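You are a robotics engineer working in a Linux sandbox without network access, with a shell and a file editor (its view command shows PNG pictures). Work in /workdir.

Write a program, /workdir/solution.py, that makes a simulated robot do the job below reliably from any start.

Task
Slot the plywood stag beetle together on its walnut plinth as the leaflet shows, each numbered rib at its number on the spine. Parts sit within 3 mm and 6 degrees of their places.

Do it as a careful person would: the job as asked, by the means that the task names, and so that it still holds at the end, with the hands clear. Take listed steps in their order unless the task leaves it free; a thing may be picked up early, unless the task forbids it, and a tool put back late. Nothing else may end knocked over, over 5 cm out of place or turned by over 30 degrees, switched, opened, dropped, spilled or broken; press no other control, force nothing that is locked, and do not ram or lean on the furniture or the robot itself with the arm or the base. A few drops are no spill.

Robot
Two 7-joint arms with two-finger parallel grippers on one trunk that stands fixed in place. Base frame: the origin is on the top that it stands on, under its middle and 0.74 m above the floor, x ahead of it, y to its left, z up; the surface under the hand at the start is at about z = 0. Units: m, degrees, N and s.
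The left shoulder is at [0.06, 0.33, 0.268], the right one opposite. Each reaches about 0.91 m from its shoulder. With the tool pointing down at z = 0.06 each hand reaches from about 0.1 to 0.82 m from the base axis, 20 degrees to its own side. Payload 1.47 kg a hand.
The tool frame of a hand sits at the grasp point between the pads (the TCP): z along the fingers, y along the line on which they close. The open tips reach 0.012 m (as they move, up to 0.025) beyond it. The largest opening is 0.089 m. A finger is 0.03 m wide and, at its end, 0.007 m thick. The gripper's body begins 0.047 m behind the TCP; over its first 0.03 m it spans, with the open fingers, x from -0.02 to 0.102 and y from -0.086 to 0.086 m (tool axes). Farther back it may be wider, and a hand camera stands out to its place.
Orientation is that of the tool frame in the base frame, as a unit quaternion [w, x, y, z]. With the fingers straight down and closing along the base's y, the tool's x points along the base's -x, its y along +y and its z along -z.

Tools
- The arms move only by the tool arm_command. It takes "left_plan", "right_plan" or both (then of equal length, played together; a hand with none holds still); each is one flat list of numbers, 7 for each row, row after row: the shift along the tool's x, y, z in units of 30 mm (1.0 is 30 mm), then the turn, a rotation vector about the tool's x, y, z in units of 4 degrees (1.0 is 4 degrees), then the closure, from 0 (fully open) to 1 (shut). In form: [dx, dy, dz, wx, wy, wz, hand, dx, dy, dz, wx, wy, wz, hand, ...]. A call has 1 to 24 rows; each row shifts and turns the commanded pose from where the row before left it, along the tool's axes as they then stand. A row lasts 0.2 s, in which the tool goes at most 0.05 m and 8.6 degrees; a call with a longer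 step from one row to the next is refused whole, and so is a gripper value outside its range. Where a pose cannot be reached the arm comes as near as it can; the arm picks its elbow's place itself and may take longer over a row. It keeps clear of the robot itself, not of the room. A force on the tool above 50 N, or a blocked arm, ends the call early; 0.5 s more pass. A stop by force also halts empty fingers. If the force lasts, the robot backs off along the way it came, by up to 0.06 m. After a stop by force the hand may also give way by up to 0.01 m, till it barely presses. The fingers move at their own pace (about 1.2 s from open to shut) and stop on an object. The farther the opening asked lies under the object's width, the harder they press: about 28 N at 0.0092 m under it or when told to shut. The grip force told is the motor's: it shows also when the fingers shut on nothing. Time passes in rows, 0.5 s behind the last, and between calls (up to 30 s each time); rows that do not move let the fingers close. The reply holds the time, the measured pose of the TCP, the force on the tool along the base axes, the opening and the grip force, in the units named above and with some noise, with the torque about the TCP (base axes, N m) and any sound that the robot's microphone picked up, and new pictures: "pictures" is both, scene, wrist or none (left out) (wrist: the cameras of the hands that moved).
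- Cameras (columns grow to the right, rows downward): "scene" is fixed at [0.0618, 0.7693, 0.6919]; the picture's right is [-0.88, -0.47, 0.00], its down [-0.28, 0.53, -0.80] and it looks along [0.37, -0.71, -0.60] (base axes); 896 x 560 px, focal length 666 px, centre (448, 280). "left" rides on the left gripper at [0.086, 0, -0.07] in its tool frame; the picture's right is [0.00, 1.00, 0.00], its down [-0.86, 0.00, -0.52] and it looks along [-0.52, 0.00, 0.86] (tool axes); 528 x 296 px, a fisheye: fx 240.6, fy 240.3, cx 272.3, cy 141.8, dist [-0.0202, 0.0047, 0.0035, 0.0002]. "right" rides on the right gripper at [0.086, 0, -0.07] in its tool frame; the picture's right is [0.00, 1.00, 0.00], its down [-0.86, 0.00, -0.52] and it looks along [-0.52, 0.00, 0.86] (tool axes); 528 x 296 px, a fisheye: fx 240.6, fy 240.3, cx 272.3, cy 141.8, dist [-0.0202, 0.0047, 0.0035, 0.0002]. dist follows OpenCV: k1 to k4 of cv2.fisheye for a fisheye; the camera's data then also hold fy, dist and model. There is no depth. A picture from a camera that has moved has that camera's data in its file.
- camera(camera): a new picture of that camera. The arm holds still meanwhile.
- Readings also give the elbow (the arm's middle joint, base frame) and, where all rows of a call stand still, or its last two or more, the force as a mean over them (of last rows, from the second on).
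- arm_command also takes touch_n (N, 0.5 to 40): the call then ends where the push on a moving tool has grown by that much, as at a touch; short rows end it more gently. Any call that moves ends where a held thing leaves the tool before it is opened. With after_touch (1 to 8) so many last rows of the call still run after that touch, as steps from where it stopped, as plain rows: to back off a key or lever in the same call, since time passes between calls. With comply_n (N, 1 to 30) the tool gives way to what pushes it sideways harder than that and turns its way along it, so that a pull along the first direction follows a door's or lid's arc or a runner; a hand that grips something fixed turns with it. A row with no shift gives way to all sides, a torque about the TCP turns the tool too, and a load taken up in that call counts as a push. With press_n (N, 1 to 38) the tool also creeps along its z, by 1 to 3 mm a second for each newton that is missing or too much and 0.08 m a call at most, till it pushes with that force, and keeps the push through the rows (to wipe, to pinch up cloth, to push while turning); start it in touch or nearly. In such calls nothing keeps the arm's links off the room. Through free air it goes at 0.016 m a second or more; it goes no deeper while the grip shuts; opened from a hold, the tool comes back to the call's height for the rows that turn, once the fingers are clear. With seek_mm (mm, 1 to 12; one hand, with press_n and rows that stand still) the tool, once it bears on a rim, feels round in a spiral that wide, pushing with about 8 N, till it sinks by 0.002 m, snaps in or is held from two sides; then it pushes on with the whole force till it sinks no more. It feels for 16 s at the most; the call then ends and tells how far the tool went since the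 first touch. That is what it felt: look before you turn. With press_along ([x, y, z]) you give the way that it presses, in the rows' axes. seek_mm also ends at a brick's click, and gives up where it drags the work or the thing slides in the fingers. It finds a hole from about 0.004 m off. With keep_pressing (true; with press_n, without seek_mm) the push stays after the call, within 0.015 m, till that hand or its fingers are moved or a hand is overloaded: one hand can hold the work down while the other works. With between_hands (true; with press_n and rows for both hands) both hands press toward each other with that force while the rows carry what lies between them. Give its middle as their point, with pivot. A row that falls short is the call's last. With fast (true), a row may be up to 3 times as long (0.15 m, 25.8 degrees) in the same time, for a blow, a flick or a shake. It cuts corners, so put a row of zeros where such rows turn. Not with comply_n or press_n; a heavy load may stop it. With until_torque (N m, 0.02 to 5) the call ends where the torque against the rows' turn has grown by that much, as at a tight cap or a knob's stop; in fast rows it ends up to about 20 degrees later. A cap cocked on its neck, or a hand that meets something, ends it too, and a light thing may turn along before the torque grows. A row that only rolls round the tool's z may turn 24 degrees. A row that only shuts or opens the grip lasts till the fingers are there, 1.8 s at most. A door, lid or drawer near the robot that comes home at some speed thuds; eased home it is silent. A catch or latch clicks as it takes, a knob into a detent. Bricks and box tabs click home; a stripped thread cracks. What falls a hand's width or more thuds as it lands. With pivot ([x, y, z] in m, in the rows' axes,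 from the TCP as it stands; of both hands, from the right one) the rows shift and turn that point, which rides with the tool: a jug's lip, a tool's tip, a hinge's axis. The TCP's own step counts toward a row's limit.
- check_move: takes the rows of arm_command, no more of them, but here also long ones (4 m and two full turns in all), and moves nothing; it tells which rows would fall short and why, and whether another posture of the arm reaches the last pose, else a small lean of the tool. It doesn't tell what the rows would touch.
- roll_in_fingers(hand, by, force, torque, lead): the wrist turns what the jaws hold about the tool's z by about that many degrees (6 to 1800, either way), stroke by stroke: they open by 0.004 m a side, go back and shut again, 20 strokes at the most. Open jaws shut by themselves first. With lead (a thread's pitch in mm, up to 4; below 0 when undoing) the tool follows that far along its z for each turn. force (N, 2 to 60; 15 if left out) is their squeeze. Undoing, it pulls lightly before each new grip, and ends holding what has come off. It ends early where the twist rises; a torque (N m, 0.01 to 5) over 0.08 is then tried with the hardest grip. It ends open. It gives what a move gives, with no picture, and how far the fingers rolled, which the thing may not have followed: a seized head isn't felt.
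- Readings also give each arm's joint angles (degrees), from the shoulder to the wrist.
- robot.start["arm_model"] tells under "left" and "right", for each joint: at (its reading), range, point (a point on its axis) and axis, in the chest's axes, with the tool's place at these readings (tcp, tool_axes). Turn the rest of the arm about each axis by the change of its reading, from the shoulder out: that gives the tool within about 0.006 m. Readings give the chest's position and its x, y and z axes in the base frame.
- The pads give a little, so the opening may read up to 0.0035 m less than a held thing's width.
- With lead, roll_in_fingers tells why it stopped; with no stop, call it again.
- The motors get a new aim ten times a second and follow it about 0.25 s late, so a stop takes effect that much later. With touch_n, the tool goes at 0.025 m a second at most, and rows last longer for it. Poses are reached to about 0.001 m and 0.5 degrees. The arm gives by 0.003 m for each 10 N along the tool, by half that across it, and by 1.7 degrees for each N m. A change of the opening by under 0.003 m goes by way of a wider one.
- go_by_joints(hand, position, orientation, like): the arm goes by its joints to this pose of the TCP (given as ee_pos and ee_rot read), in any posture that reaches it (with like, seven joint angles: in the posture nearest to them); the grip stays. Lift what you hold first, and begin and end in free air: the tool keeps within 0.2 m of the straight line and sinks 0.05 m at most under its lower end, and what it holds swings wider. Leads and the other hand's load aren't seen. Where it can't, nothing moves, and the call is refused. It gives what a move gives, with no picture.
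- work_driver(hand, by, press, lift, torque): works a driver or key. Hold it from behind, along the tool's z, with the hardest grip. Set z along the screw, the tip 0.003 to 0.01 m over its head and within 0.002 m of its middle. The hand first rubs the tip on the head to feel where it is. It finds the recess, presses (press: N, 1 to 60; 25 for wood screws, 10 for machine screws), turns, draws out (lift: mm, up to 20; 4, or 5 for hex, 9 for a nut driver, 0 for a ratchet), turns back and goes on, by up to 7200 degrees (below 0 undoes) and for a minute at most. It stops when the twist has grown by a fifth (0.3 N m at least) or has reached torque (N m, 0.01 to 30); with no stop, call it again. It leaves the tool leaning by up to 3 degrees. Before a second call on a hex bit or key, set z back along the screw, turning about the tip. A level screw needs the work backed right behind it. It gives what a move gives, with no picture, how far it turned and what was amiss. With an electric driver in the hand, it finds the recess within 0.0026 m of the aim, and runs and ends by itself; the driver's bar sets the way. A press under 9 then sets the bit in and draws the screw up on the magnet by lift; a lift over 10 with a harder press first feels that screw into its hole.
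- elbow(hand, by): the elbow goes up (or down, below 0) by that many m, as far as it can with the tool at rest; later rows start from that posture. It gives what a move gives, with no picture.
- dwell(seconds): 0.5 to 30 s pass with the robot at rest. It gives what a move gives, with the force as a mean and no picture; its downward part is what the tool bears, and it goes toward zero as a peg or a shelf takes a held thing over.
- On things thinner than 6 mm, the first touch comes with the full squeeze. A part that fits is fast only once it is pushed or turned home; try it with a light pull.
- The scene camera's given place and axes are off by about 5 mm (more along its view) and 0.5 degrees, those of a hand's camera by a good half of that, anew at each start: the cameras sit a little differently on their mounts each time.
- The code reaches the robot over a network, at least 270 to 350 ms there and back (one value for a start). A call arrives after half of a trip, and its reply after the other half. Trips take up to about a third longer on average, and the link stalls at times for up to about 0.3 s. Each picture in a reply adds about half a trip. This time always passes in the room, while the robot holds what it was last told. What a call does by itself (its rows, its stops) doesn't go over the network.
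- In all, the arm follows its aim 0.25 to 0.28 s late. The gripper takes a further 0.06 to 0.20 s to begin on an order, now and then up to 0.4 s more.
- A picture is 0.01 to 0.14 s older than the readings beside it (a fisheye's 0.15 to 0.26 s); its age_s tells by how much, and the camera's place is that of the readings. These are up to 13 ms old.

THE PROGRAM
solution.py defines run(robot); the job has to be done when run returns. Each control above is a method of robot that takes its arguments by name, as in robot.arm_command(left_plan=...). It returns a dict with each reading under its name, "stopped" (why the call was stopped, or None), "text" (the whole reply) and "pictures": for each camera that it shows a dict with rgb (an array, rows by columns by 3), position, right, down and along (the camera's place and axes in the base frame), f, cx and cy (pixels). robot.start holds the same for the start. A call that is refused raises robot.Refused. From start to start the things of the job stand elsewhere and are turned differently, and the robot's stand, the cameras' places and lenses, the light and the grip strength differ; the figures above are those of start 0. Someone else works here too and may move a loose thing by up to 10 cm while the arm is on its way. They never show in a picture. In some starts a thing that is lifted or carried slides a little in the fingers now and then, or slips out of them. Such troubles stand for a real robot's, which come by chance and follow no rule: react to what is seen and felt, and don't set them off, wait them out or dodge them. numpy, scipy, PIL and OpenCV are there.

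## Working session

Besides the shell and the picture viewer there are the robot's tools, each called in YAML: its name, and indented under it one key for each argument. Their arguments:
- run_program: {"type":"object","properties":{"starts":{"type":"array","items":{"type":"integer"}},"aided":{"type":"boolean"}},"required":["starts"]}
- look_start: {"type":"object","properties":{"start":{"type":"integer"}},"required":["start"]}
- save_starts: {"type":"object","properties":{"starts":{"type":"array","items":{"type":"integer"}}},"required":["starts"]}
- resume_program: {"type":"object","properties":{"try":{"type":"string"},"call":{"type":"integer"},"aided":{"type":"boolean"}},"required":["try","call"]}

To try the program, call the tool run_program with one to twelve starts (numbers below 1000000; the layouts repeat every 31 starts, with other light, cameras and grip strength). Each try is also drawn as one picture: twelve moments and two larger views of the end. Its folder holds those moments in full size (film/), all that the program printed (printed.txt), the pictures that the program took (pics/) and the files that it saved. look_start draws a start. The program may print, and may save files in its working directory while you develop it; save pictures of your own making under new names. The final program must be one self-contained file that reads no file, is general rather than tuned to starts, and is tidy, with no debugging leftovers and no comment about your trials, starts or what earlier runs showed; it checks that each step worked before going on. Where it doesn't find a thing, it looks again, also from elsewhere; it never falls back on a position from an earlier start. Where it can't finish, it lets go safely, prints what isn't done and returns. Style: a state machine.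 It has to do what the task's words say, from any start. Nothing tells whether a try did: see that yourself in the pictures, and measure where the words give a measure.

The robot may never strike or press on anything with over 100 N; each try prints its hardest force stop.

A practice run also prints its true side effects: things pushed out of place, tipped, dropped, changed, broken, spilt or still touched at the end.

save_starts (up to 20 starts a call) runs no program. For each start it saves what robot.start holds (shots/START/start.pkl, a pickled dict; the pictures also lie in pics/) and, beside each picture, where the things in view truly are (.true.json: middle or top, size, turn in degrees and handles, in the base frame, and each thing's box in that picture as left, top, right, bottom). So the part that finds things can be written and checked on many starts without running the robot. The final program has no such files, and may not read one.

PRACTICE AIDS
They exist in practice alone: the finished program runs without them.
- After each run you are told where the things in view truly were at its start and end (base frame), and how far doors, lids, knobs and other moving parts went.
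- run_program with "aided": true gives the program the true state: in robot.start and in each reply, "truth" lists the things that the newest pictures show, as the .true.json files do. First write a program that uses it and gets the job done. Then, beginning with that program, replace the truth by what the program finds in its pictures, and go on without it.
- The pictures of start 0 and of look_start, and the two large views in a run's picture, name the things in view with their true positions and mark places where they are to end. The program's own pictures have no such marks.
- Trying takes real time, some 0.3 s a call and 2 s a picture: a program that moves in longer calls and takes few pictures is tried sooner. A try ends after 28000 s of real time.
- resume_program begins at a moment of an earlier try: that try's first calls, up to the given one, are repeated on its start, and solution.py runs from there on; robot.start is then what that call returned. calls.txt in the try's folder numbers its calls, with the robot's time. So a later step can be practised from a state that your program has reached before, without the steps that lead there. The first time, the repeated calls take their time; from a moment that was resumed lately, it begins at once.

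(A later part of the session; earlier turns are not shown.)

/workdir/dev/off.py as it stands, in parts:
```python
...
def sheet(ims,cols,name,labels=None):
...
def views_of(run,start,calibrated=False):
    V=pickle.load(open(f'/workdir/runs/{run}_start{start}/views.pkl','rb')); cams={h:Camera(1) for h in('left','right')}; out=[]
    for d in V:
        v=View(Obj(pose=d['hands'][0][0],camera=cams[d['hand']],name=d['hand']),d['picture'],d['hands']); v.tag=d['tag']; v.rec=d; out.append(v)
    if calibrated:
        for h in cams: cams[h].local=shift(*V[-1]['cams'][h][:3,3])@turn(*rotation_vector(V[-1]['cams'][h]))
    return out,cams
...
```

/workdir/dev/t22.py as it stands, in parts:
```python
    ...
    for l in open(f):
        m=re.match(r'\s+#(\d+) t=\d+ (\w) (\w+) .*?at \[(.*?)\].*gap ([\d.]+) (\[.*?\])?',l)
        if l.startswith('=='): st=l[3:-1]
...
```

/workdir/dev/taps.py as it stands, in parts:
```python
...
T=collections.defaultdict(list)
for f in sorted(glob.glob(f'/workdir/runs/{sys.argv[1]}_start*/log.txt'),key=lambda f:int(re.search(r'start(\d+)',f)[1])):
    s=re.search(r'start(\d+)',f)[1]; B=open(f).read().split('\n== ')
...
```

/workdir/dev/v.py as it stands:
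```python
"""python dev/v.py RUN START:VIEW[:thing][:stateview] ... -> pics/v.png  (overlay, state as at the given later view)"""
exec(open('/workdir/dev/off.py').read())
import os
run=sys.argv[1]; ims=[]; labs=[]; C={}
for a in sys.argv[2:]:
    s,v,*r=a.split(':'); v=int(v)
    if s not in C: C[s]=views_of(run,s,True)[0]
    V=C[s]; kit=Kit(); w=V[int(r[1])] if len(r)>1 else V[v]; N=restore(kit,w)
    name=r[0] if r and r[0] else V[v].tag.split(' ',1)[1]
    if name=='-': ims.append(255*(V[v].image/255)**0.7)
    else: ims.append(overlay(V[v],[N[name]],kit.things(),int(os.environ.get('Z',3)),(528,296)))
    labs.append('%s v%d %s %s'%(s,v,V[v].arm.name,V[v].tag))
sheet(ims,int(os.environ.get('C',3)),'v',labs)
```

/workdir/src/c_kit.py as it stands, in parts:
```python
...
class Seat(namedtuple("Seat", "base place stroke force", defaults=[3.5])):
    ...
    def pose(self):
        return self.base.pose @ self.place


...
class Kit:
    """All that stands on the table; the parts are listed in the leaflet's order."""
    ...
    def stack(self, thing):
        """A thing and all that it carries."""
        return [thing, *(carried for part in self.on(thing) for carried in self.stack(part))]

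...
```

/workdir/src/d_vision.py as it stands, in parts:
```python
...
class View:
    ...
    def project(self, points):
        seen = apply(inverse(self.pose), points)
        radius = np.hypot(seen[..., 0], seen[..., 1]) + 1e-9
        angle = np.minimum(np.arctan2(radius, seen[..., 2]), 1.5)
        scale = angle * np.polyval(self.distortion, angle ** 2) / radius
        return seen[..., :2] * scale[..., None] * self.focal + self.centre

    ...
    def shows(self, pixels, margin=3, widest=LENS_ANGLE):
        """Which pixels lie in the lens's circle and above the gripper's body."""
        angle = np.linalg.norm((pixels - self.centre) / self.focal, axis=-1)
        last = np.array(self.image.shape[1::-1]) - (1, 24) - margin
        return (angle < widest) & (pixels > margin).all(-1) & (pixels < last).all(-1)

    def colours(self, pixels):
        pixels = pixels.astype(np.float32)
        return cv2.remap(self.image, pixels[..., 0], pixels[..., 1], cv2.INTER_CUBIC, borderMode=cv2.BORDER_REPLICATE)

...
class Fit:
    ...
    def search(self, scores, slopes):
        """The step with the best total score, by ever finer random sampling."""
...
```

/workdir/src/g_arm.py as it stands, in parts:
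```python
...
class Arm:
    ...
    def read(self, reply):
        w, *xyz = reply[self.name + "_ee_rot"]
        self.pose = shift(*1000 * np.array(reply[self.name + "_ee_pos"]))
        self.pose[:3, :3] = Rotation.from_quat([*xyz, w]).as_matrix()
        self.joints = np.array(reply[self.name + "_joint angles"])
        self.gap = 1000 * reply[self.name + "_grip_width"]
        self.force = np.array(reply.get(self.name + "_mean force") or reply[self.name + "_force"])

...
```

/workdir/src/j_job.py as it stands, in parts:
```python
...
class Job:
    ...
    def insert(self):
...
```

```bash
cd /workdir && ls runs/021_start41 runs/021_start41/pics | head -20; ls runs/021_start41/film; ls shots/0 shots/0/pics; python - <<'E'
exec(open('/workdir/dev/off.py').read())
ims=[]
for s in (37,41,51,42):
    f=sorted(glob.glob(f'/workdir/runs/021_start{s}/pics/*scene*.png'))
    print(f[:2])
    ims.append(np.array(Image.open(f[0]).convert('RGB')))
sheet(ims,2,'v',['37','41','51','42'])
E
```

```text
runs/021_start41:
calls.txt
film
film.png
log.txt
pics
printed.txt
solution.py
views.pkl

runs/021_start41/pics:
000_left.json
000_left.png
000_right.json
000_right.png
000_scene.json
000_scene.png
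004_left.json
004_left.png
006_left.json
00_0s.png
01_28s.png
02_60s.png
03_87s.png
04_117s.png
05_157s.png
06_212s.png
07_265s.png
08_337s.png
09_430s.png
10_539s.png
11_658s.png
shots/0:
pics
start.pkl

shots/0/pics:
000_left.json
000_left.png
000_left.true.json
000_right.json
000_right.png
000_right.true.json
000_scene.json
000_scene.png
000_scene.true.json
['/workdir/runs/021_start37/pics/000_scene.png']
['/workdir/runs/021_start41/pics/000_scene.png']
['/workdir/runs/021_start51/pics/000_scene.png']
['/workdir/runs/021_start42/pics/000_scene.png']
```

View /workdir/pics/v.png

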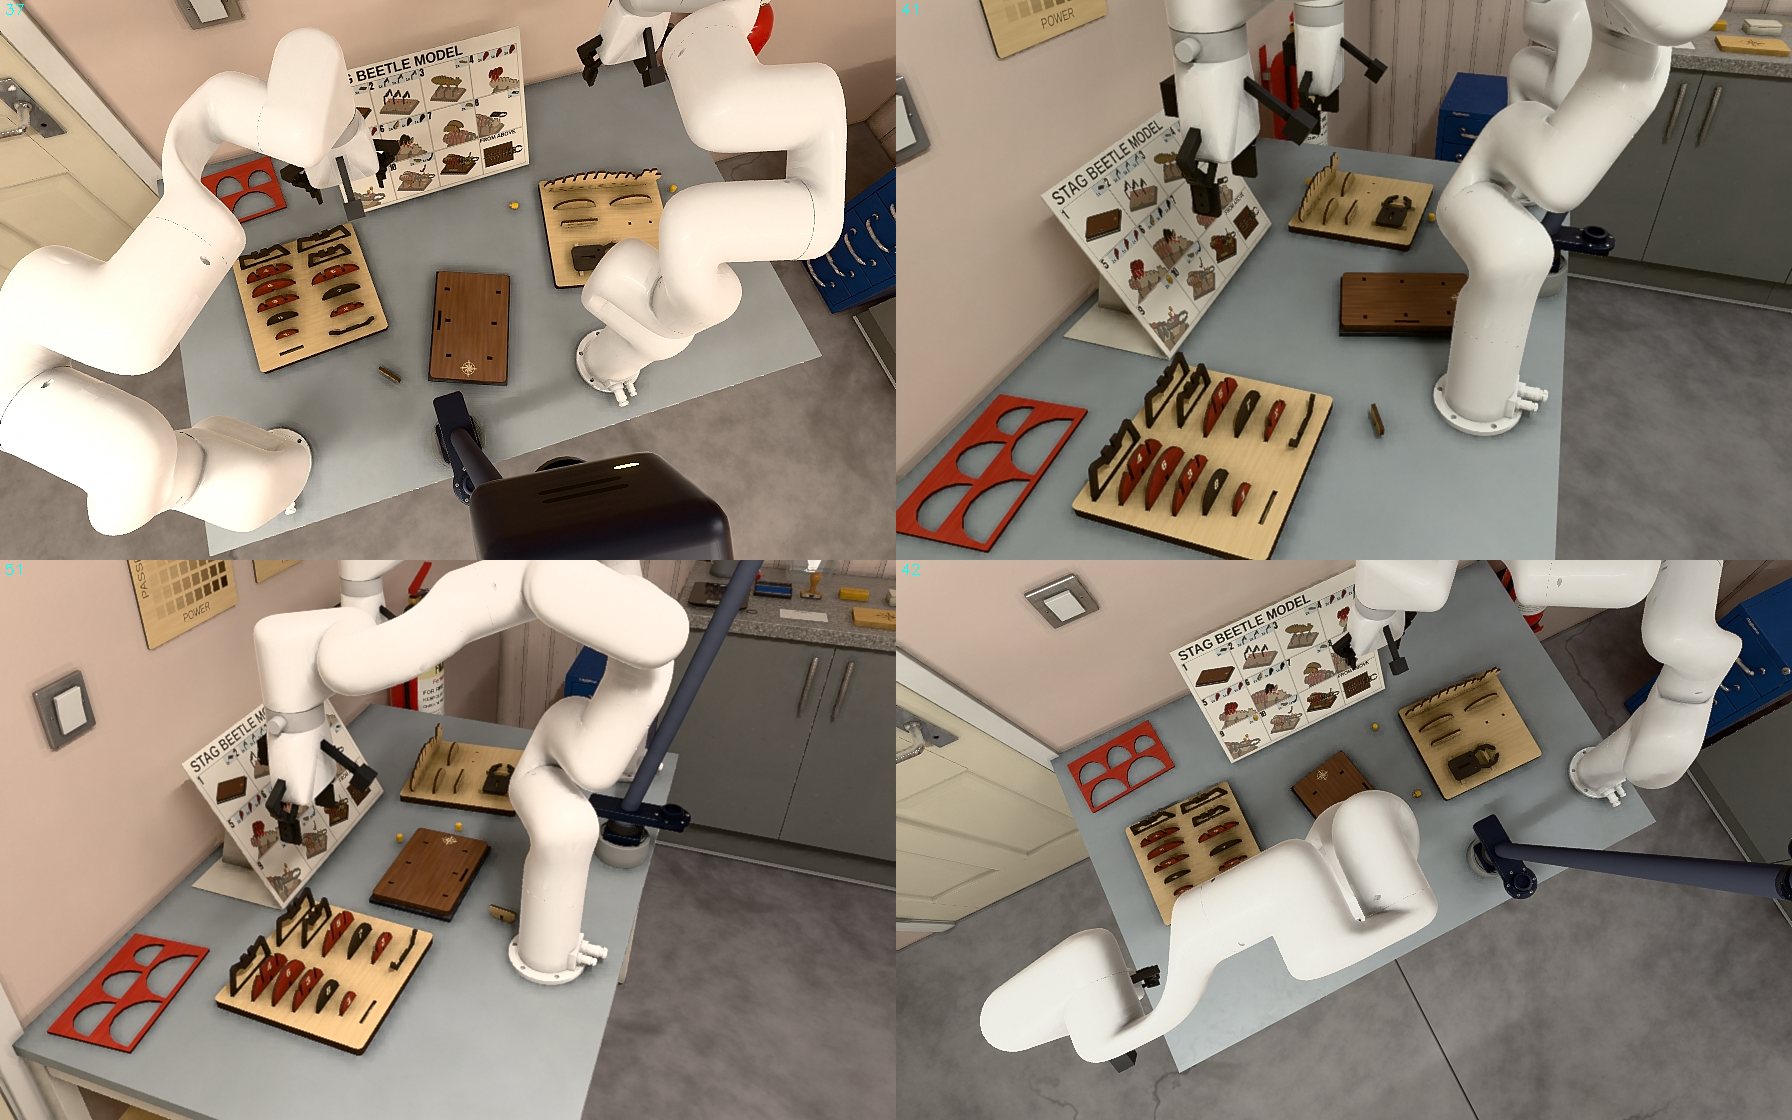

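```bash
cd /workdir && python - <<'E'
exec(open('/workdir/dev/off.py').read())
ims=[];labs=[]
for s in (31,33,37,38,41,42,44,45,46,47,51,61):
    V,c=views_of('021',s,True)
    # mosaic at z=0
    G=np.stack(np.meshgrid(np.arange(900,-300,-3.),np.arange(1000,-1000,-4.),indexing='ij'),-1)
    G=np.stack(np.meshgrid(np.arange(900,-300,-4.),np.arange(1000,-1000,-4.),indexing='ij'),-1)
    P=np.insert(G,2,0,-1); acc=0;w=1e-9
    for v in V[:6]:
        px=v.project(P); ok=v.shows(px)*(400/np.linalg.norm(P-v.pose[:3,3],axis=-1))**30
        acc=acc+v.colours(px)*ok[...,None]; w=w+ok[...,None]*1.0
    im=(acc/(w-1e-9+1e-30)).clip(0,255).astype(np.uint8).copy()
    for y in (-600,600): cv2.line(im,(int((1000-y)/4),0),(int((1000-y)/4),300),(0,255,255),1)
    for x in (600,0): cv2.line(im,(0,int((900-x)/4)),(500,int((900-x)/4)),(0,255,255),1)
    ims.append(im);labs.append(s)
sheet(ims,3,'v',labs)
E
```

```text
(no output)
```

View /workdir/pics/v.png

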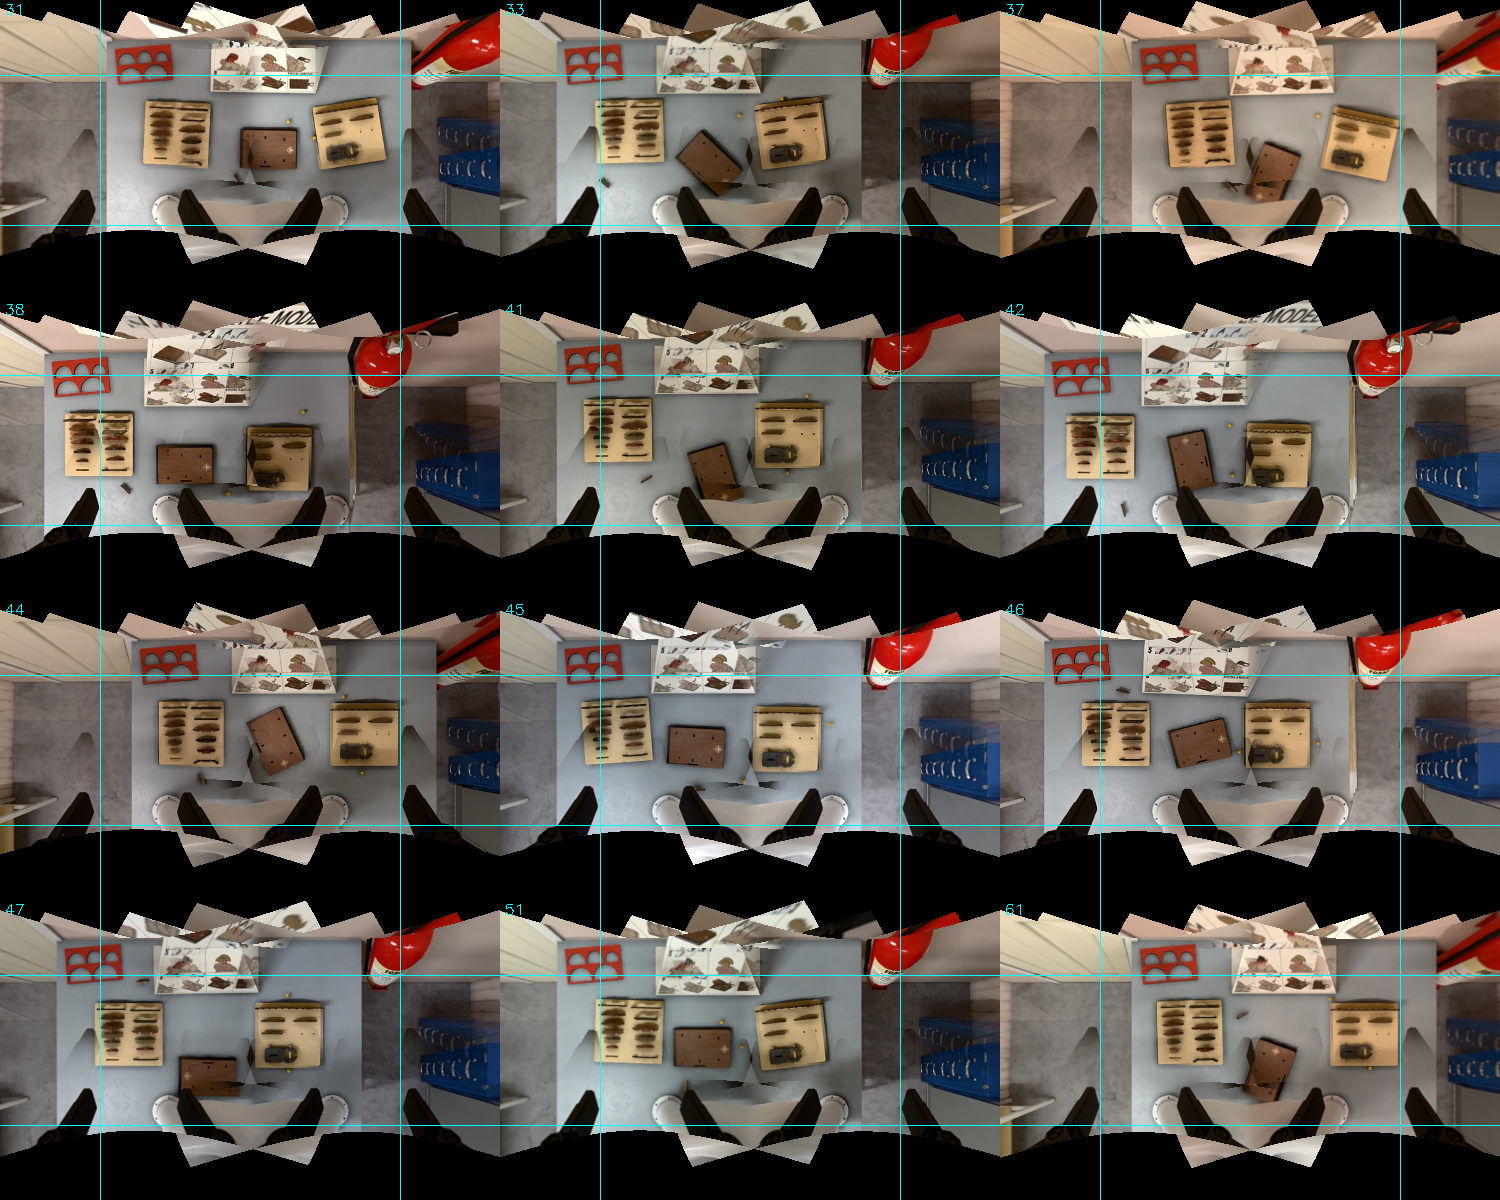

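```bash
cd /workdir && for s in 33 44 41; do echo "--- $s"; cut -c1-100 runs/021_start$s/printed.txt | head -5; n=$(grep -n "== recover" runs/021_start$s/log.txt | head -1 | cut -d: -f1); grep -n "== recover" runs/021_start$s/log.txt | head -3; done; grep -n -B12 -A3 "recover wide" runs/021_start41/log.txt | head -20 | cut -c1-220; for s in 33 44; do grep -n -B12 -A3 "recover left wing" runs/021_start$s/log.txt | head -20 | cut -c1-220; done
```

```text
--- 33
Trouble: the left wing rail has left the fingers
Trouble: the head does not go in
The beetle is complete.
572:== recover left wing rail
732:== recover head
--- 44
Trouble: the left wing rail has left the fingers
Trouble: the title plate does not go in
The beetle is complete.
584:== recover left wing rail
845:== recover title plate
--- 41
Trouble: the wide leg arch has left the fingers
Trouble: the right arm was stopped: stopped (right hand): the force on the tool passed its limit at 
Trouble: the right arm was stopped: stopped (right hand): the force on the tool passed its limit at 
Trouble: the wide leg arch is not to be seen
Trouble: the right arm was stopped: stopped (right hand): the force on the tool passed its limit at 
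81:== recover wide leg arch
106:== recover wide leg arch
115:== recover wide leg arch
69-== choose 
70-== approach wide leg arch
71-   #46 t=138 l r1  at [188.9 412.  181.8] err [-0.3  0.3 -0.1] F [0.1 0.1 0. ] gap 19.5 
72-   #47 t=143 l go  at [477.5 464.2 127.5] err [ 0.3 -0.2 -0.2] F [ 0.6 -0.4  0.6] gap 19.5 [-21.   2.   3. 132.  -0.  46.  73.]
73-   #48 t=144 l r1 {'pictures': 'wrist'} at [477.2 464.3 127.6] err [ 0.  -0.1 -0.1] F [ 0.3 -0.2  0.1] gap 19.5 
74-     fit v18 0.93 | rack of the ribs [ 0.3 -0.2  0.   0.   0.   0.1] | rack of the ribs 83/83
75-     fit v18 0.98 | wide leg arch [-0.   0.  -0.  -0.2  0.  -0.1] | wide leg arch 94/94
76-== grip wide leg arch
77-   #49 t=148 l r13 {'touch_n': 4} at [477.7 464.5  68.1] err [0.6 0.3 0.4] F [0.1 0.  0.4] gap 19.5 
78-   #50 t=150 l r1  at [477.4 464.4  67.8] err [0.3 0.2 0.1] F [-0.2 -0.   0.2] gap 6.0 
79-   #51 t=152 l r8  at [476.7 465.1 128.5] err [-0.4  0.9  0.8] F [-0.3 -0.1 -0.4] gap 6.0 
80-== carry wide leg arch
81:== recover wide leg arch
82-== survey wide leg arch
83-   #52 t=157 l go  at [301.9  59.2 321.5] err [-0.6 -0.8 -0. ] F [ 0.2  0.1 -0.1] gap 0.0 [ 61. -36.   2. 141. -30.  63.  74.]
84-   #53 t=158 l r1 {'pictures': 'wrist'} at [302.6  59.5 320.8] err [ 0.1 -0.5 -0.7] F [-0.   0.4  0.2] gap 0.0 
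--
94-   #63 t=178 r r1 {'pictures': 'wrist'} at [ 132.3 -560.   321.2] err [-0.2  0.  -0.3] F [-0.1  0.  -0.2] gap 88.7 
95-     fit v24 0.84 | plinth [ 0.2 -0.2  0.   0.   0.   0. ] | plinth 764/907
96-     fit v24 0.92 | rack of the ribs [-0.7  0.3  0.   0.   0.   0. ] | rack of the ribs 836/869
560-     fit v84 0.77 | plinth [ 0.  -0.2  0.   0.   0.  -0. ] | plinth 254/294
561-     fit v84 0.81 | neck [ 0.1 -0.2 -0.7 -0.5  0.3 -0.5] | neck 69/83
562-== choose neck
563-== approach left wing rail
564-   #333 t=810 l r1  at [211.1  95.6 153. ] err [-0.2 -0.5 -0.3] F [-0.1  0.1 -0.2] gap 20.0 
565-   #334 t=812 l go  at [416.8 -86.6 123.1] err [ 0.9 -0.3 -0.6] F [ 0.1 -0.7  0.6] gap 20.0 [ 50.  22.  -1. 107.   0.  52. -34.]
566-   #335 t=813 l r1 {'pictures': 'wrist'} at [415.9 -86.5 124. ] err [ 0.  -0.2  0.3] F [-0.1  0.1  0. ] gap 20.0 
567-     fit v85 0.88 | rack of the spine [-0.6 -0.1  0.   0.   0.   0. ] | rack of the spine 86/88
568-     fit v85 0.97 | left wing rail [-0.1  0.   0.  -0.2  0.   0. ] | left wing rail 60/60
569-== grip left wing rail
570-   #336 t=818 l r13 {'touch_n': 4} at [415.  -84.9  63.7] err [-0.8  0.8  0. ] F [0.  0.  0.3] gap 20.0 
571-   #337 t=819 l r1  at [415.3 -85.3  64. ] err [-0.5  0.4  0.3] F [ 0.1  0.  -0. ] gap 6.0 
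572:== recover left wing rail
573-== survey left wing rail
574-   #338 t=825 l go  at [301.8  60.4 322. ] err [-0.7  0.4  0.5] F [ 0.  -0.3  0.1] gap 0.0 [ 61. -36.   2. 141. -30.  63.  74.]
575-   #339 t=826 l r1 {'pictures': 'wrist'} at [302.1  60.1 321.8] err [-0.4  0.1  0.3] F [0.1 0.2 0. ] gap 0.0 
572-== choose neck
573-== approach left wing rail
574-   #342 t=838 r r1  at [ 256.1 -107.9  148.3] err [-1.1  0.7 -1.1] F [-0.1 -0.  -0. ] gap 20.4 
575-   #343 t=840 r r5  at [ 255.  -107.4  289.6] err [-2.2  1.2 -0.4] F [-0.2 -0.2  0.1] gap 20.4 
576-   #344 t=845 r go  at [ 417.6 -382.2  289.7] err [-0.4 -0.1 -0.3] F [ 0.9 -0.1  0.8] gap 20.4 [ -1. -23.  -6. 129.  -2.  74. -96.]
577-   #345 t=853 r r21 {'touch_n': 6} at [ 418.8 -381.3  124. ] err [0.8 0.8 0.3] F [ 0.4  0.7 -0.1] gap 20.4 
578-   #346 t=854 r r1 {'pictures': 'wrist'} at [ 418.9 -381.2  124.2] err [0.9 0.9 0.5] F [ 0.2 -0.   0.1] gap 20.4 
579-     fit v85 0.92 | rack of the spine [-0.2  0.   0.   0.   0.   0. ] | rack of the spine 150/151
580-     fit v85 0.84 | left wing rail [-0.   0.   0.  -0.4  0.   0.1] | left wing rail 52/60
581-== grip left wing rail
582-   #347 t=858 r r13 {'touch_n': 4} at [ 417.9 -381.9   63.2] err [-0.4 -0.  -0.5] F [-0.6 -0.8  1.2] gap 20.4 
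583-   #348 t=860 r r1  at [ 418.  -381.9   63.5] err [-0.3 -0.  -0.2] F [0.3 0.1 0.3] gap 6.0 
584:== recover left wing rail
585-== survey left wing rail
586-   #349 t=865 l go  at [302.5  59.9 321.8] err [ 0.  -0.1  0.3] F [ 0.   0.7 -1.1] gap 12.7 [ 61. -36.   2. 141. -30.  63.  74.]
587-   #350 t=866 l r1 {'pictures': 'wrist'} at [302.7  59.8 321.8] err [ 0.2 -0.2  0.3] F [ 0.1  0.  -0.4] gap 12.7 
```

```bash
cd /workdir && head -c 1500 runs/021_start41/calls.txt; sed -n 44,50p runs/021_start41/calls.txt | cut -c1-300
```

```text
1 3.6 s go_by_joints
2 6.9 s go_by_joints
3 7.9 s arm_command
4 10.5 s go_by_joints
5 11.6 s arm_command
6 14.0 s go_by_joints
7 15.1 s arm_command
8 17.8 s go_by_joints
9 18.9 s arm_command
10 21.5 s go_by_joints
11 22.6 s arm_command
12 25.3 s go_by_joints
13 27.6 s go_by_joints
14 28.6 s arm_command
15 42.8 s go_by_joints
16 45.5 s go_by_joints
17 46.5 s arm_command
18 49.0 s go_by_joints
19 50.1 s arm_command
20 51.9 s arm_command
21 54.6 s go_by_joints
22 59.8 s arm_command
23 60.9 s arm_command
24 63.4 s go_by_joints
25 66.2 s go_by_joints
26 69.4 s go_by_joints
27 70.5 s arm_command
28 72.6 s go_by_joints
29 73.6 s arm_command
30 77.3 s go_by_joints
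31 78.4 s arm_command
32 86.5 s go_by_joints
33 88.4 s arm_command
34 91.2 s go_by_joints
35 92.3 s arm_command
36 99.0 s go_by_joints
37 101.4 s go_by_joints
38 102.4 s arm_command
39 105.3 s go_by_joints
40 106.3 s arm_command
41 117.3 s go_by_joints
42 119.4 s go_by_joints
43 120.4 s arm_command
44 123.5 s go_by_joints
45 124.6 s arm_command
46 138.3 s arm_command
47 142.7 s go_by_joints
48 143.8 s arm_command
49 148.1 s arm_command
50 149.8 s arm_command
51 152.2 s arm_command
52 154.5 s go_by_joints
53 156.7 s go_by_joints
54 157.7 s arm_command
55 160.4 s go_by_joints
56 161.4 s arm_command
57 164.6 s go_by_joints
58 165.7 s arm_command
59 169.1 s go_by_joints
60 170.2 s arm_command
61 172.9 s go_by_joints
62 174.0 s arm_command
63 177.1 s go_by_joints
64 178.2 s arm_command
65 187.8 s go_by_joints
66 189.6 s arm_comm44 123.5 s go_by_joints
45 124.6 s arm_command
46 138.3 s arm_command
47 142.7 s go_by_joints
48 143.8 s arm_command
49 148.1 s arm_command
50 149.8 s arm_command
```

```bash
cd /workdir && cut -c1-100 runs/021_start42/printed.txt | uniq -c; grep -n "== recover\|== verify" runs/021_start42/log.txt | head -16 | tr '\n' ' '; echo; grep -n -A5 "== verify" runs/021_start42/log.txt | grep fit | grep -v "plinth" | cut -c1-150
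```

```text
     10 Trouble: the rib 8 does not go in
      1 Not done: rib 8, neck, left wing rail, right wing rail, head, left eye, right eye, title plate, feel
104:== verify wide leg arch 146:== verify medium leg arch 185:== verify narrow leg arch 217:== verify spine 257:== verify rib 1 308:== verify rib 2 344:== verify rib 3 380:== verify rib 4 417:== verify rib 5 454:== verify rib 6 489:== verify rib 7 576:== recover rib 8 630:== recover rib 8 683:== recover rib 8 737:== recover rib 8 792:== recover rib 8 
108-     fit v22 0.99 | wide leg arch [ 0.1  0.2 -0.9  0.   0.1  0. ] | wide leg arch 201/201
150-     fit v27 0.95 | medium leg arch [-0.2 -0.1 -0.6  0.1 -0.2 -0.1] | medium leg arch 189/196
189-     fit v32 0.97 | narrow leg arch [-0.2  0.  -0.4  0.2  0.2 -0.2] | narrow leg arch 186/190
221-     fit v37 0.94 | spine [-0.3  0.2  0.1  0.5  0.3 -0. ] | spine 533/564
261-     fit v42 0.94 | rib 1 [ 0.   0.2 -1.   0.   0.2  0.2] | rib 1 62/64
312-     fit v49 0.96 | rib 2 [ 0.5  0.3 -1.1  0.2  0.3  0. ] | rib 2 101/103
348-     fit v54 0.90 | rib 3 [ 0.4  0.4 -0.7 -0.6 -0.1 -0.2] | rib 3 107/117
384-     fit v59 0.94 | rib 4 [ 0.3  0.2 -0.6 -0.3 -0.2 -0.1] | rib 4 118/123
421-     fit v64 0.96 | rib 5 [ 0.2  0.1 -0.3 -0.7  0.  -0.1] | rib 5 143/147
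458-     fit v69 0.86 | rib 6 [-0.1  0.   0.3 -0.8 -0.5  0. ] | rib 6 67/76
493-     fit v74 0.88 | rib 7 [ 0.2  0.1 -0.1 -0.4  0.1  0.5] | rib 7 105/117
959-     fit v95 0.93 | rack of the spine [0.3 0.  0.  0.  0.  0. ] | rack of the spine 243/247
960-     fit v95 0.86 | rib 8 [-0.   0.2 -0.3  0.5 -0.  -0.3] | rib 8 82/93
```

View /workdir/runs/021_start42/film.png

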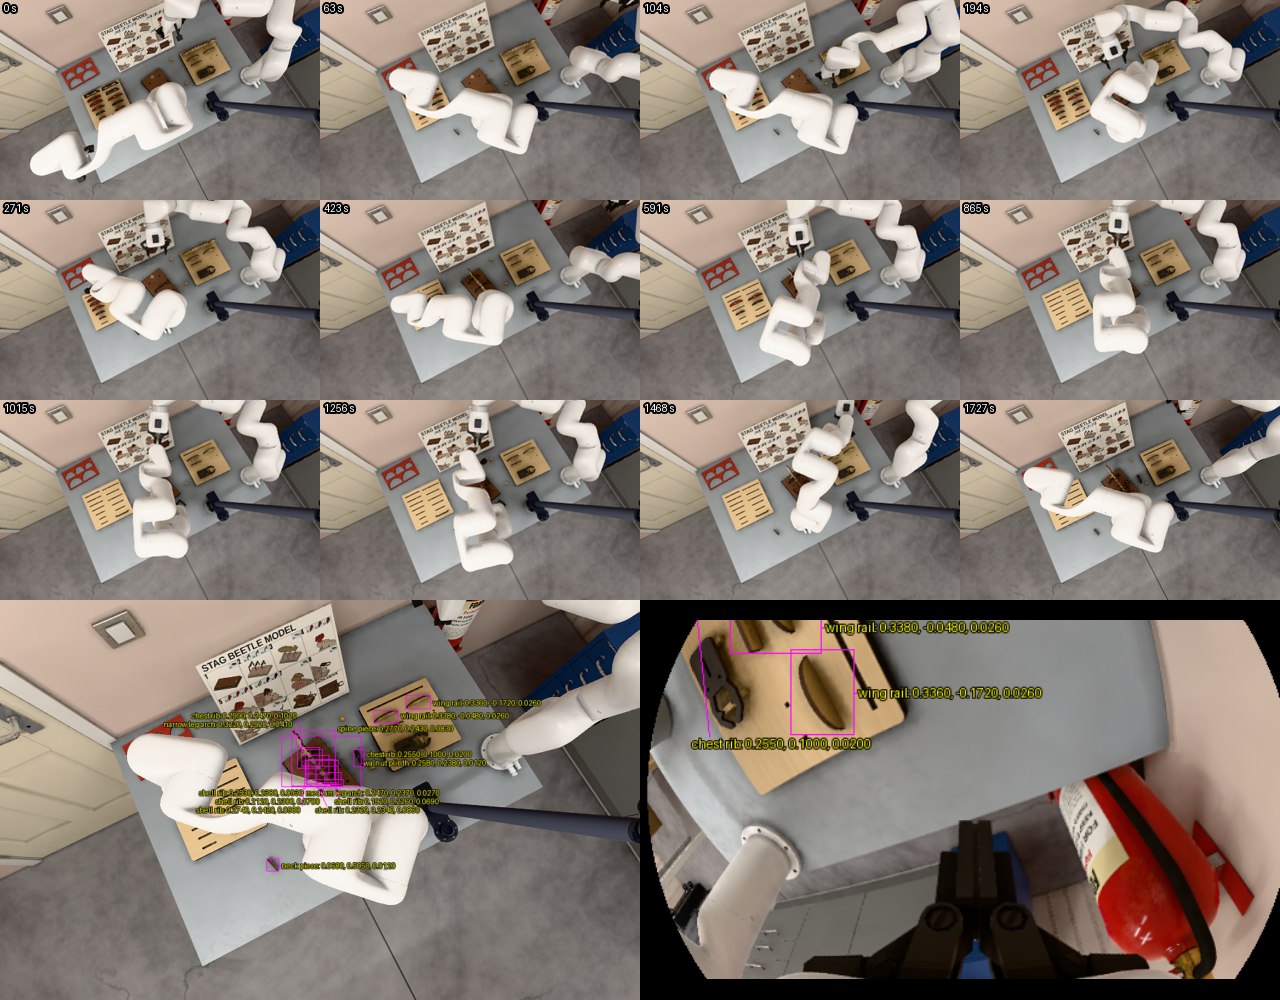

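```bash
cd /workdir && sed -n 489,535p runs/021_start42/log.txt | cut -c1-175; C=3 python dev/v.py 021 42:73:- 42:74:- 42:76:- 42:77:- 42:78:- 42:79:- 42:80:- 42:82:- 42:90:-
```

```text
== verify rib 7
   #295 t=778 l r1 {'pictures': 'wrist'} at [293.3 225.2 165. ] err [-0.3  1.2  0.4] F [-0.2  0.3 -0.2] gap 12.8 
   #296 t=779 r r1 {'pictures': 'wrist'} at [423.  155.9 253.4] err [-0.1 -0.2  0. ] F [-0.1 -0.1  0. ] gap 12.6 
     fit v74 0.84 | plinth [-0.5  0.   0.   0.   0.  -0. ] | plinth 221/234
     fit v74 0.88 | rib 7 [ 0.2  0.1 -0.1 -0.4  0.1  0.5] | rib 7 105/117
== choose rib 7
== approach rib 8
   #297 t=782 l r1  at [293.3 225.2 165. ] err [-0.3  1.2  0.4] F [ 0.3  0.  -0.2] gap 20.0 
   #298 t=789 l go  at [281.2 677.6 105.1] err [ 0.1 -0.1 -0.1] F [ 0.5 -0.1  0.8] gap 20.0 [ -47.    0.  -11.  139.    0.   40. -148.]
   #299 t=790 l r1 {'pictures': 'wrist'} at [281.2 677.7 105. ] err [ 0.1  0.  -0.2] F [ 0.1  0.2 -0.1] gap 20.0 
     fit v75 0.99 | rack of the ribs [-0.4 -0.   0.   0.   0.  -0. ] | rack of the ribs 84/84
     fit v75 0.96 | rib 8 [ 0.   0.  -0.  -0.1 -0.  -0. ] | rib 8 50/50
== grip rib 8
   #300 t=794 l r13 {'touch_n': 4} at [281.  678.2  45.8] err [-0.1  0.2  0.6] F [-0.3 -0.2 -0.2] gap 20.0 
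   #301 t=796 l r1  at [280.9 678.2  45.6] err [-0.2  0.2  0.4] F [0.2 0.  0.2] gap 5.9 
   #302 t=798 l r8  at [281.1 679.4 105.5] err [-0.   1.4  0.3] F [-0.2  0.1 -0.3] gap 5.9 
== carry rib 8
   #303 t=799 l r3  at [280.7 678.4 189.5] err [-0.4  0.4 -0.5] F [-0.3 -0.8 -0.3] gap 5.9 
   #304 t=806 l go  at [314.1 227.8 190.1] err [ 0.1 -0.4  0.1] F [-0.2 -0.1 -0.6] gap 5.9 [ 22. -38.  -0. 157.  -0.  62. 124.]
   #305 t=808 l r4 {'touch_n': 6} at [313.6 229.2 162.5] err [-0.4  1.   0.5] F [-0.3  0.  -0.8] gap 5.9 
== align rib 8
   #306 t=809 r go  at [443.6 161.1 249.8] err [-0.6  0.3  0.1] F [-0.1  0.2 -0.5] gap 12.6 [38. 41. -1. 62. 40. 93. 67.]
   #307 t=810 r r1 {'pictures': 'wrist'} at [443.5 160.9 249.7] err [-0.7  0.1 -0. ] F [-0.1 -0.3  0.1] gap 12.6 
   #308 t=811 l r1 {'pictures': 'wrist'} at [313.4 228.9 162.5] err [-0.6  0.7  0.5] F [ 0.2 -0.2 -0.3] gap 5.9 
     fit v77 0.90 | plinth [-0.   0.1  0.   0.   0.  -0. ] | plinth 236/242
     fit v77 0.86 | spine [-0.1 -0.1  0.1  0.   0.   0. ] | spine 343/377
     fit v77 0.70 | rib 8 [-0.1  0.1 -0.  -0.   0.1  0.1] | rib 8 47/65
     fit v77 0.92 | rib 8 [-0.3  0.1 -1.6 -0.1  1.1  0.2] | rib 8 60/63
== insert rib 8
   #309 t=816 l r4 {'touch_n': 3} at [313.9 228.6 151.1] err [0.  0.6 0.6] F [ 0.2  0.  -0.3] gap 5.9 
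   #310 t=821 l r24 {'touch_n': 3.5} at [314.1 228.3 124.1] err [0.2 0.3 0.9] F [0.7 0.6 0.5] rot [ 0.13 -0.24 -0.06] gap 5.9 
   #311 t=823 l r11 {'touch_n': 3.5} at [314.  228.4 121.3] err [0. 0. 0.] F [-0.1  0.8 -0.3] rot [ 0.13 -0.24 -0.06] gap 5.9  stopped in row 6 (left hand): the force on the t
   #312 t=825 l r10 {'touch_n': 3.5} at [314.  228.3 120.9] err [0. 0. 0.] F [0.8 0.4 0. ] rot [ 0.13 -0.24 -0.06] gap 5.9  stopped in row 4 (left hand): the force on the tool
   #313 t=826 l r2  at [313.7 228.4 122.6] err [-0.3 -0.1 -0.8] F [-0.3  0.3 -1. ] gap 5.9 
   #314 t=828 l r11 {'touch_n': 3.5} at [314.2 228.5 120.5] err [0. 0. 0.] F [-0.2  1.4  0.2] rot [ 0.06  0.41 -0.06] gap 5.9  stopped in row 5 (left hand): the force on the t
   #315 t=829 l r2  at [314.1 228.8 122.9] err [ 0.1  0.5 -0.1] F [-0.3 -0.8 -2. ] gap 5.9 
   #316 t=831 l r11 {'touch_n': 3.5} at [314.3 228.9 120.7] err [0. 0. 0.] F [-0.4  0.   0.5] rot [-0.14 -0.02 -0.06] gap 5.9  stopped in row 4 (left hand): the force on the t
   #317 t=832 l r2  at [313.7 228.2 123. ] err [-0.5 -0.6 -0.2] F [ 0.  -0.2 -1.3] gap 5.9 
   #318 t=834 l r11 {'touch_n': 3.5} at [313.8 228.8 120.4] err [0. 0. 0.] F [-0.3  0.9  0.2] rot [-0.14 -0.02 -0.06] gap 5.9  stopped in row 6 (left hand): the force on the t
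   #319 t=836 l r2  at [313.2 228.  123. ] err [-0.4 -0.4  0.1] F [ 0.1  0.9 -1.3] gap 5.9 
   #320 t=837 l r11 {'touch_n': 3.5} at [313.5 228.4 120.5] err [0. 0. 0.] F [ 0.8  0.9 -0.1] rot [-0.14 -0.02 -0.06] gap 5.9  stopped in row 5 (left hand): the force on the t
   #321 t=839 l r2  at [313.9 228.2 121.9] err [-0.5 -0.1 -1.1] F [-0.4  0.6 -1.5] gap 5.9 
   #322 t=840 l r11 {'touch_n': 3.5} at [314.7 228.4 120.4] err [0. 0. 0.] F [-0.1  1.1 -0.3] rot [0.25 0.1  0.35] gap 5.9  stopped in row 5 (left hand): the force on the tool
   #323 t=842 l r2  at [314.  228.2 122.3] err [ 0.2 -0.9 -0.6] F [-0.6  0.5 -0.9] gap 5.9 
   #324 t=844 l r11 {'touch_n': 3.5} at [314.3 228.6 120.4] err [0. 0. 0.] F [-0.4  0.9  0.7] rot [-0.21 -0.11 -0.22] gap 5.9  stopped in row 5 (left hand): the force on the t
   #325 t=845 l r2  at [313.  227.5 122.7] err [-0.7 -0.5 -0.2] F [-0.8  0.  -1. ] gap 5.9 
   #326 t=847 l r11 {'touch_n': 3.5} at [313.2 228.2 120.3] err [0. 0. 0.] F [0.  0.9 0. ] rot [ 0.21 -0.31 -0.22] gap 5.9  stopped in row 6 (left hand): the force on the tool
```

View /workdir/pics/v.png

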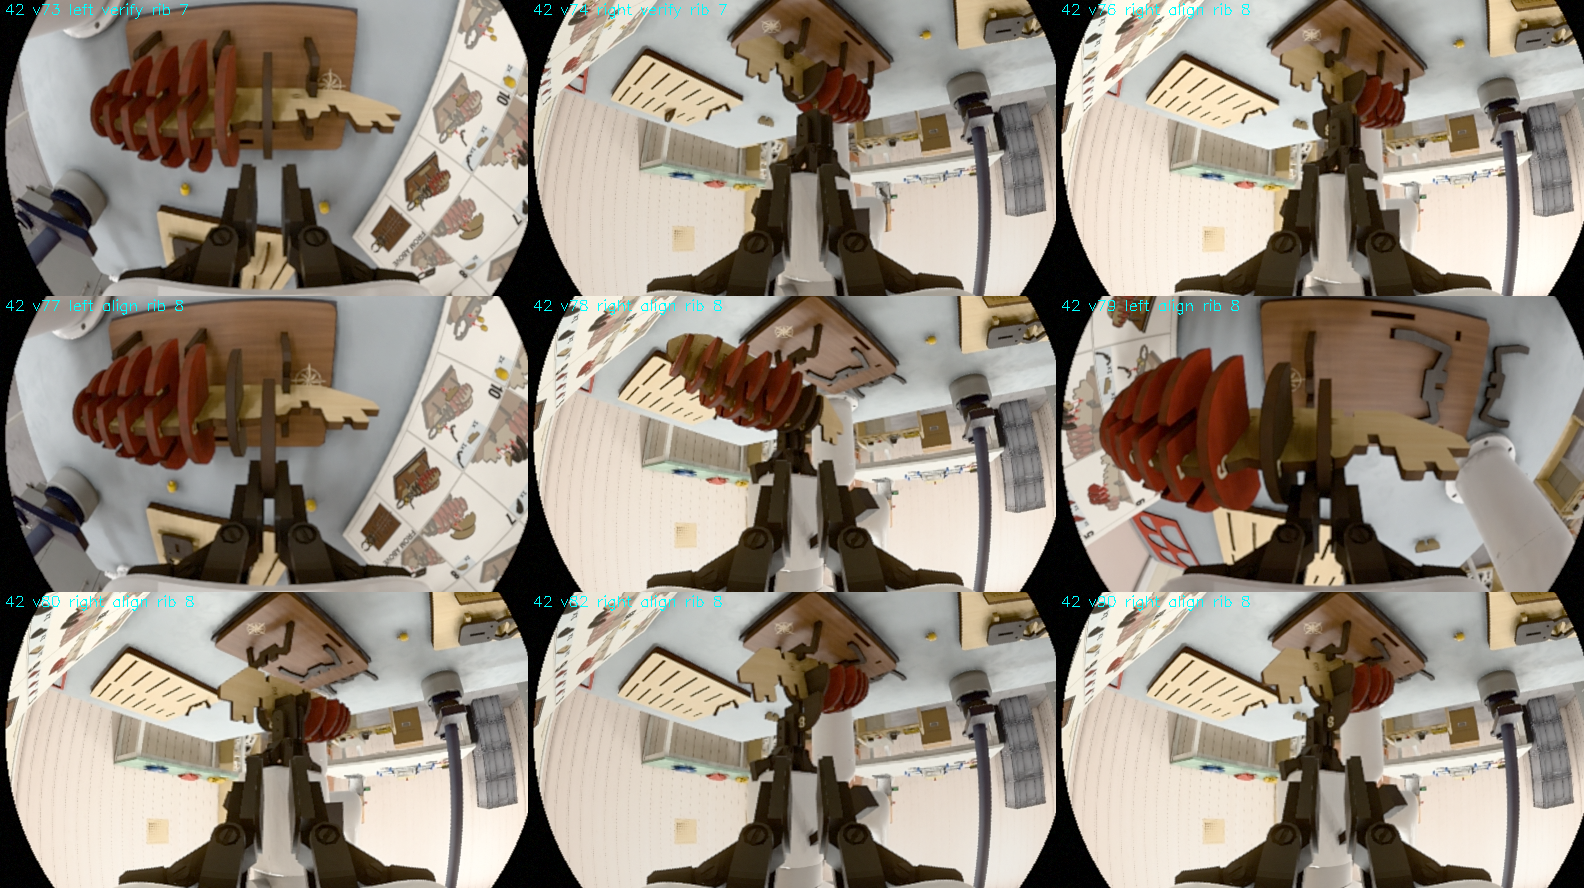

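```bash
cd /workdir && cat dev/taps2.py; cat > dev/taps4.py <<'E'
"""python dev/taps4.py RUN [min stops]: heights above the seat at each stop; * = pulled (Fz<-0.8) on backing off"""
import re,sys,glob,collections
exec(open('/workdir/dev/off.py').read())
K={p.name:p for p in Kit().parts}; n=int(sys.argv[2]) if len(sys.argv)>2 else 3; tot=collections.Counter(); many=collections.Counter()
for f in sorted(glob.glob(f'/workdir/runs/{sys.argv[1]}_start*/log.txt')):
    t=open(f).read()
    for m in re.finditer(r'== insert (.*?)\n(.*?)(?=\n== (\w+))',t,re.S):
        name,body,nxt=m.groups(); L=[l for l in body.split('\n') if ' at [' in l]
        if not L: continue
        g=lambda l,k:np.array(re.search(k+r' \[(.*?)\]',l).group(1).split(),float)
        z0=(g(L[0],' at')-g(L[0],'err'))[2]-K[name].goal.stroke-3; out=[]
        for l in L[1:]:
            if 'stopped' in l: out.append('%.1f'%(g(l,' at')[2]-z0))
            elif 'touch_n' not in l and g(l,' F')[2]<-0.8 and out: out[-1]+='*'
        key=re.sub(r'(left |right |wide |medium |narrow | \d)','',name); tot[key]+=1
        if len(out)>=n or nxt=='recover': many[key]+=1; print(f.split('/')[-2][4:],name,'FAIL' if nxt=='recover' else '',' '.join(out[:22]))
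print({k:(many[k],v) for k,v in tot.items()})
E
python dev/taps4.py 021 4 | grep -v "start42 rib 8" ; python dev/taps4.py 021 4 | grep "start42 rib 8" | head -1
```

```text
import glob,re,sys
import numpy as np
run,pat=sys.argv[1],sys.argv[2]
for f in sorted(glob.glob(f'/workdir/runs/{run}_start*/log.txt'),key=lambda f:int(re.search(r'start(\d+)',f)[1])):
    s=re.search(r'start(\d+)',f)[1]; B=open(f).read().split('\n== ')
    if len(sys.argv)>3 and s not in sys.argv[3].split(','): continue
    for b,n in zip(B,B[1:]):
        if b.startswith('insert') and re.search(pat,b.split('\n')[0]):
            L=[l for l in b.split('\n') if 'touch_n' in l]
            R=[[np.array(x.split(),float) for x in re.findall(r'\[([-\d. e+]+)\]',l)[:3]] for l in b.split('\n')[1:] if ' at ' in l]
            nominal=R[0][0]-R[0][1]
            T=[[np.array(x.split(),float) for x in re.findall(r'\[([-\d. e+]+)\]',l)[:3]] for l in L]
            print('s'+s,b.split('\n')[0][7:],'FAIL' if n.startswith('recover') else 'ok',' '.join('(%.1f,%.1f,%.1f|%.0f)'%(*(t[0]-nominal+(0,0,3)),t[2][2]) for t in T))
start31 wide leg arch  11.6 11.3* 11.0 11.7
start31 rib 6  17.9 17.5 17.7 16.6 18.0 17.8 17.9 18.3 18.2 18.9*
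start33 neck  10.4 10.3 9.6 9.6 10.2 9.5 10.3 10.8 11.1 11.2 11.0 12.0 11.0 0.8
start33 head FAIL 20.2* 20.1 20.2 20.2 19.7 20.1 20.3 19.2* 20.4 19.4 20.3* 20.0 18.9 20.2 20.2 19.8 20.0 20.2
start33 head  19.1 17.0 8.0 6.4 0.1
start37 narrow leg arch  11.9* 11.0 11.9 11.3 11.5 12.1 1.4
start37 neck  10.6 10.6 9.8 10.5 11.2 10.6
start37 head  4.0 2.0 2.0 4.2 6.0* 8.7* 7.5* 2.6 4.4* 7.3* 8.5 9.8* 10.7* 11.5 1.8
start37 title plate  12.0 11.1 10.7 11.3 11.4* 0.5
start37 feeler  6.1 5.0* 6.1 5.5 0.5
start38 wide leg arch FAIL 11.1 10.4 11.9 9.2 8.7* 10.3 10.9 11.2 12.1 11.8 11.8 11.1 11.7 11.0 11.7 11.0 11.7 11.7 11.1 10.9 12.1 11.9
start38 wide leg arch  10.3 9.9 10.0 11.2 11.2 10.0 0.9
start38 narrow leg arch  10.1 12.0 11.7 11.9 1.9
start38 head  18.7 4.0 3.2 -0.2
start42 wide leg arch  11.5 10.3 12.2 12.2 0.2
start42 medium leg arch  10.8 12.2 10.0 0.3
start44 wide leg arch  10.0 1.6 1.7 -0.2
start44 neck  10.8 10.7 9.7 10.6 10.0 11.1 10.3 10.5 10.4 10.8* 11.8 10.2 11.1 9.9 9.9 11.6
start44 title plate FAIL 11.3 11.4 11.1 11.6 12.2 11.6 11.5 11.0 12.0 10.8 11.3 12.0 11.3* 10.4 12.0 10.9 11.4 11.8
start44 title plate  12.0 11.0 12.2 0.1
start45 medium leg arch  9.9 8.1 5.2 3.2* 3.8* 3.4* 5.7
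start45 narrow leg arch FAIL 10.5 11.5 10.5 11.9 11.3 12.0* 11.8 11.3 12.0 11.7 11.9 11.9 11.8 11.8* 11.4* 11.5 11.9 11.7*
start45 rib 8  15.3 14.8 17.0 15.6 15.3 15.4 14.7 14.8 14.6 18.3 16.4 15.3 15.5
start46 medium leg arch  12.2 10.4 10.0 0.3
start46 narrow leg arch  12.0 11.6 11.5 11.8 11.7 11.4 11.8 11.7 12.1 0.1
start46 title plate  11.1 10.3 10.3 10.0 4.5 4.5* 5.4* 8.5 10.1 10.3 11.7 10.7 11.4 10.3 10.4 11.2 11.3 10.8 -0.2
start47 wide leg arch  10.3 11.6 11.8 0.1
start47 head  15.2 13.4 8.6 8.0 10.7* 12.4 12.9 13.3 0.1
start47 left eye  5.0 4.4 4.2 4.2
start51 spine  10.4 10.5 9.8 -0.1
start61 head  1.2 1.3 1.2 1.1
start61 title plate  10.7 10.4 11.2 11.0 10.9 11.1 11.0 10.8 11.7
{'eye': (1, 20), 'title plate': (5, 11), 'leg arch': (13, 35), 'spine': (1, 11), 'rib': (12, 98), 'neck': (3, 9), 'wing rail': (0, 18), 'head': (6, 10), 'feeler': (1, 8)}
start42 rib 8 FAIL 9.8 9.4* 9.0* 9.2* 8.9* 9.0* 8.9* 8.9* 8.8 8.7 2.1* 2.0 2.4 2.0* 2.5* 2.1 2.3* 2.1* 2.1 2.2 2.1* 2.2*
```

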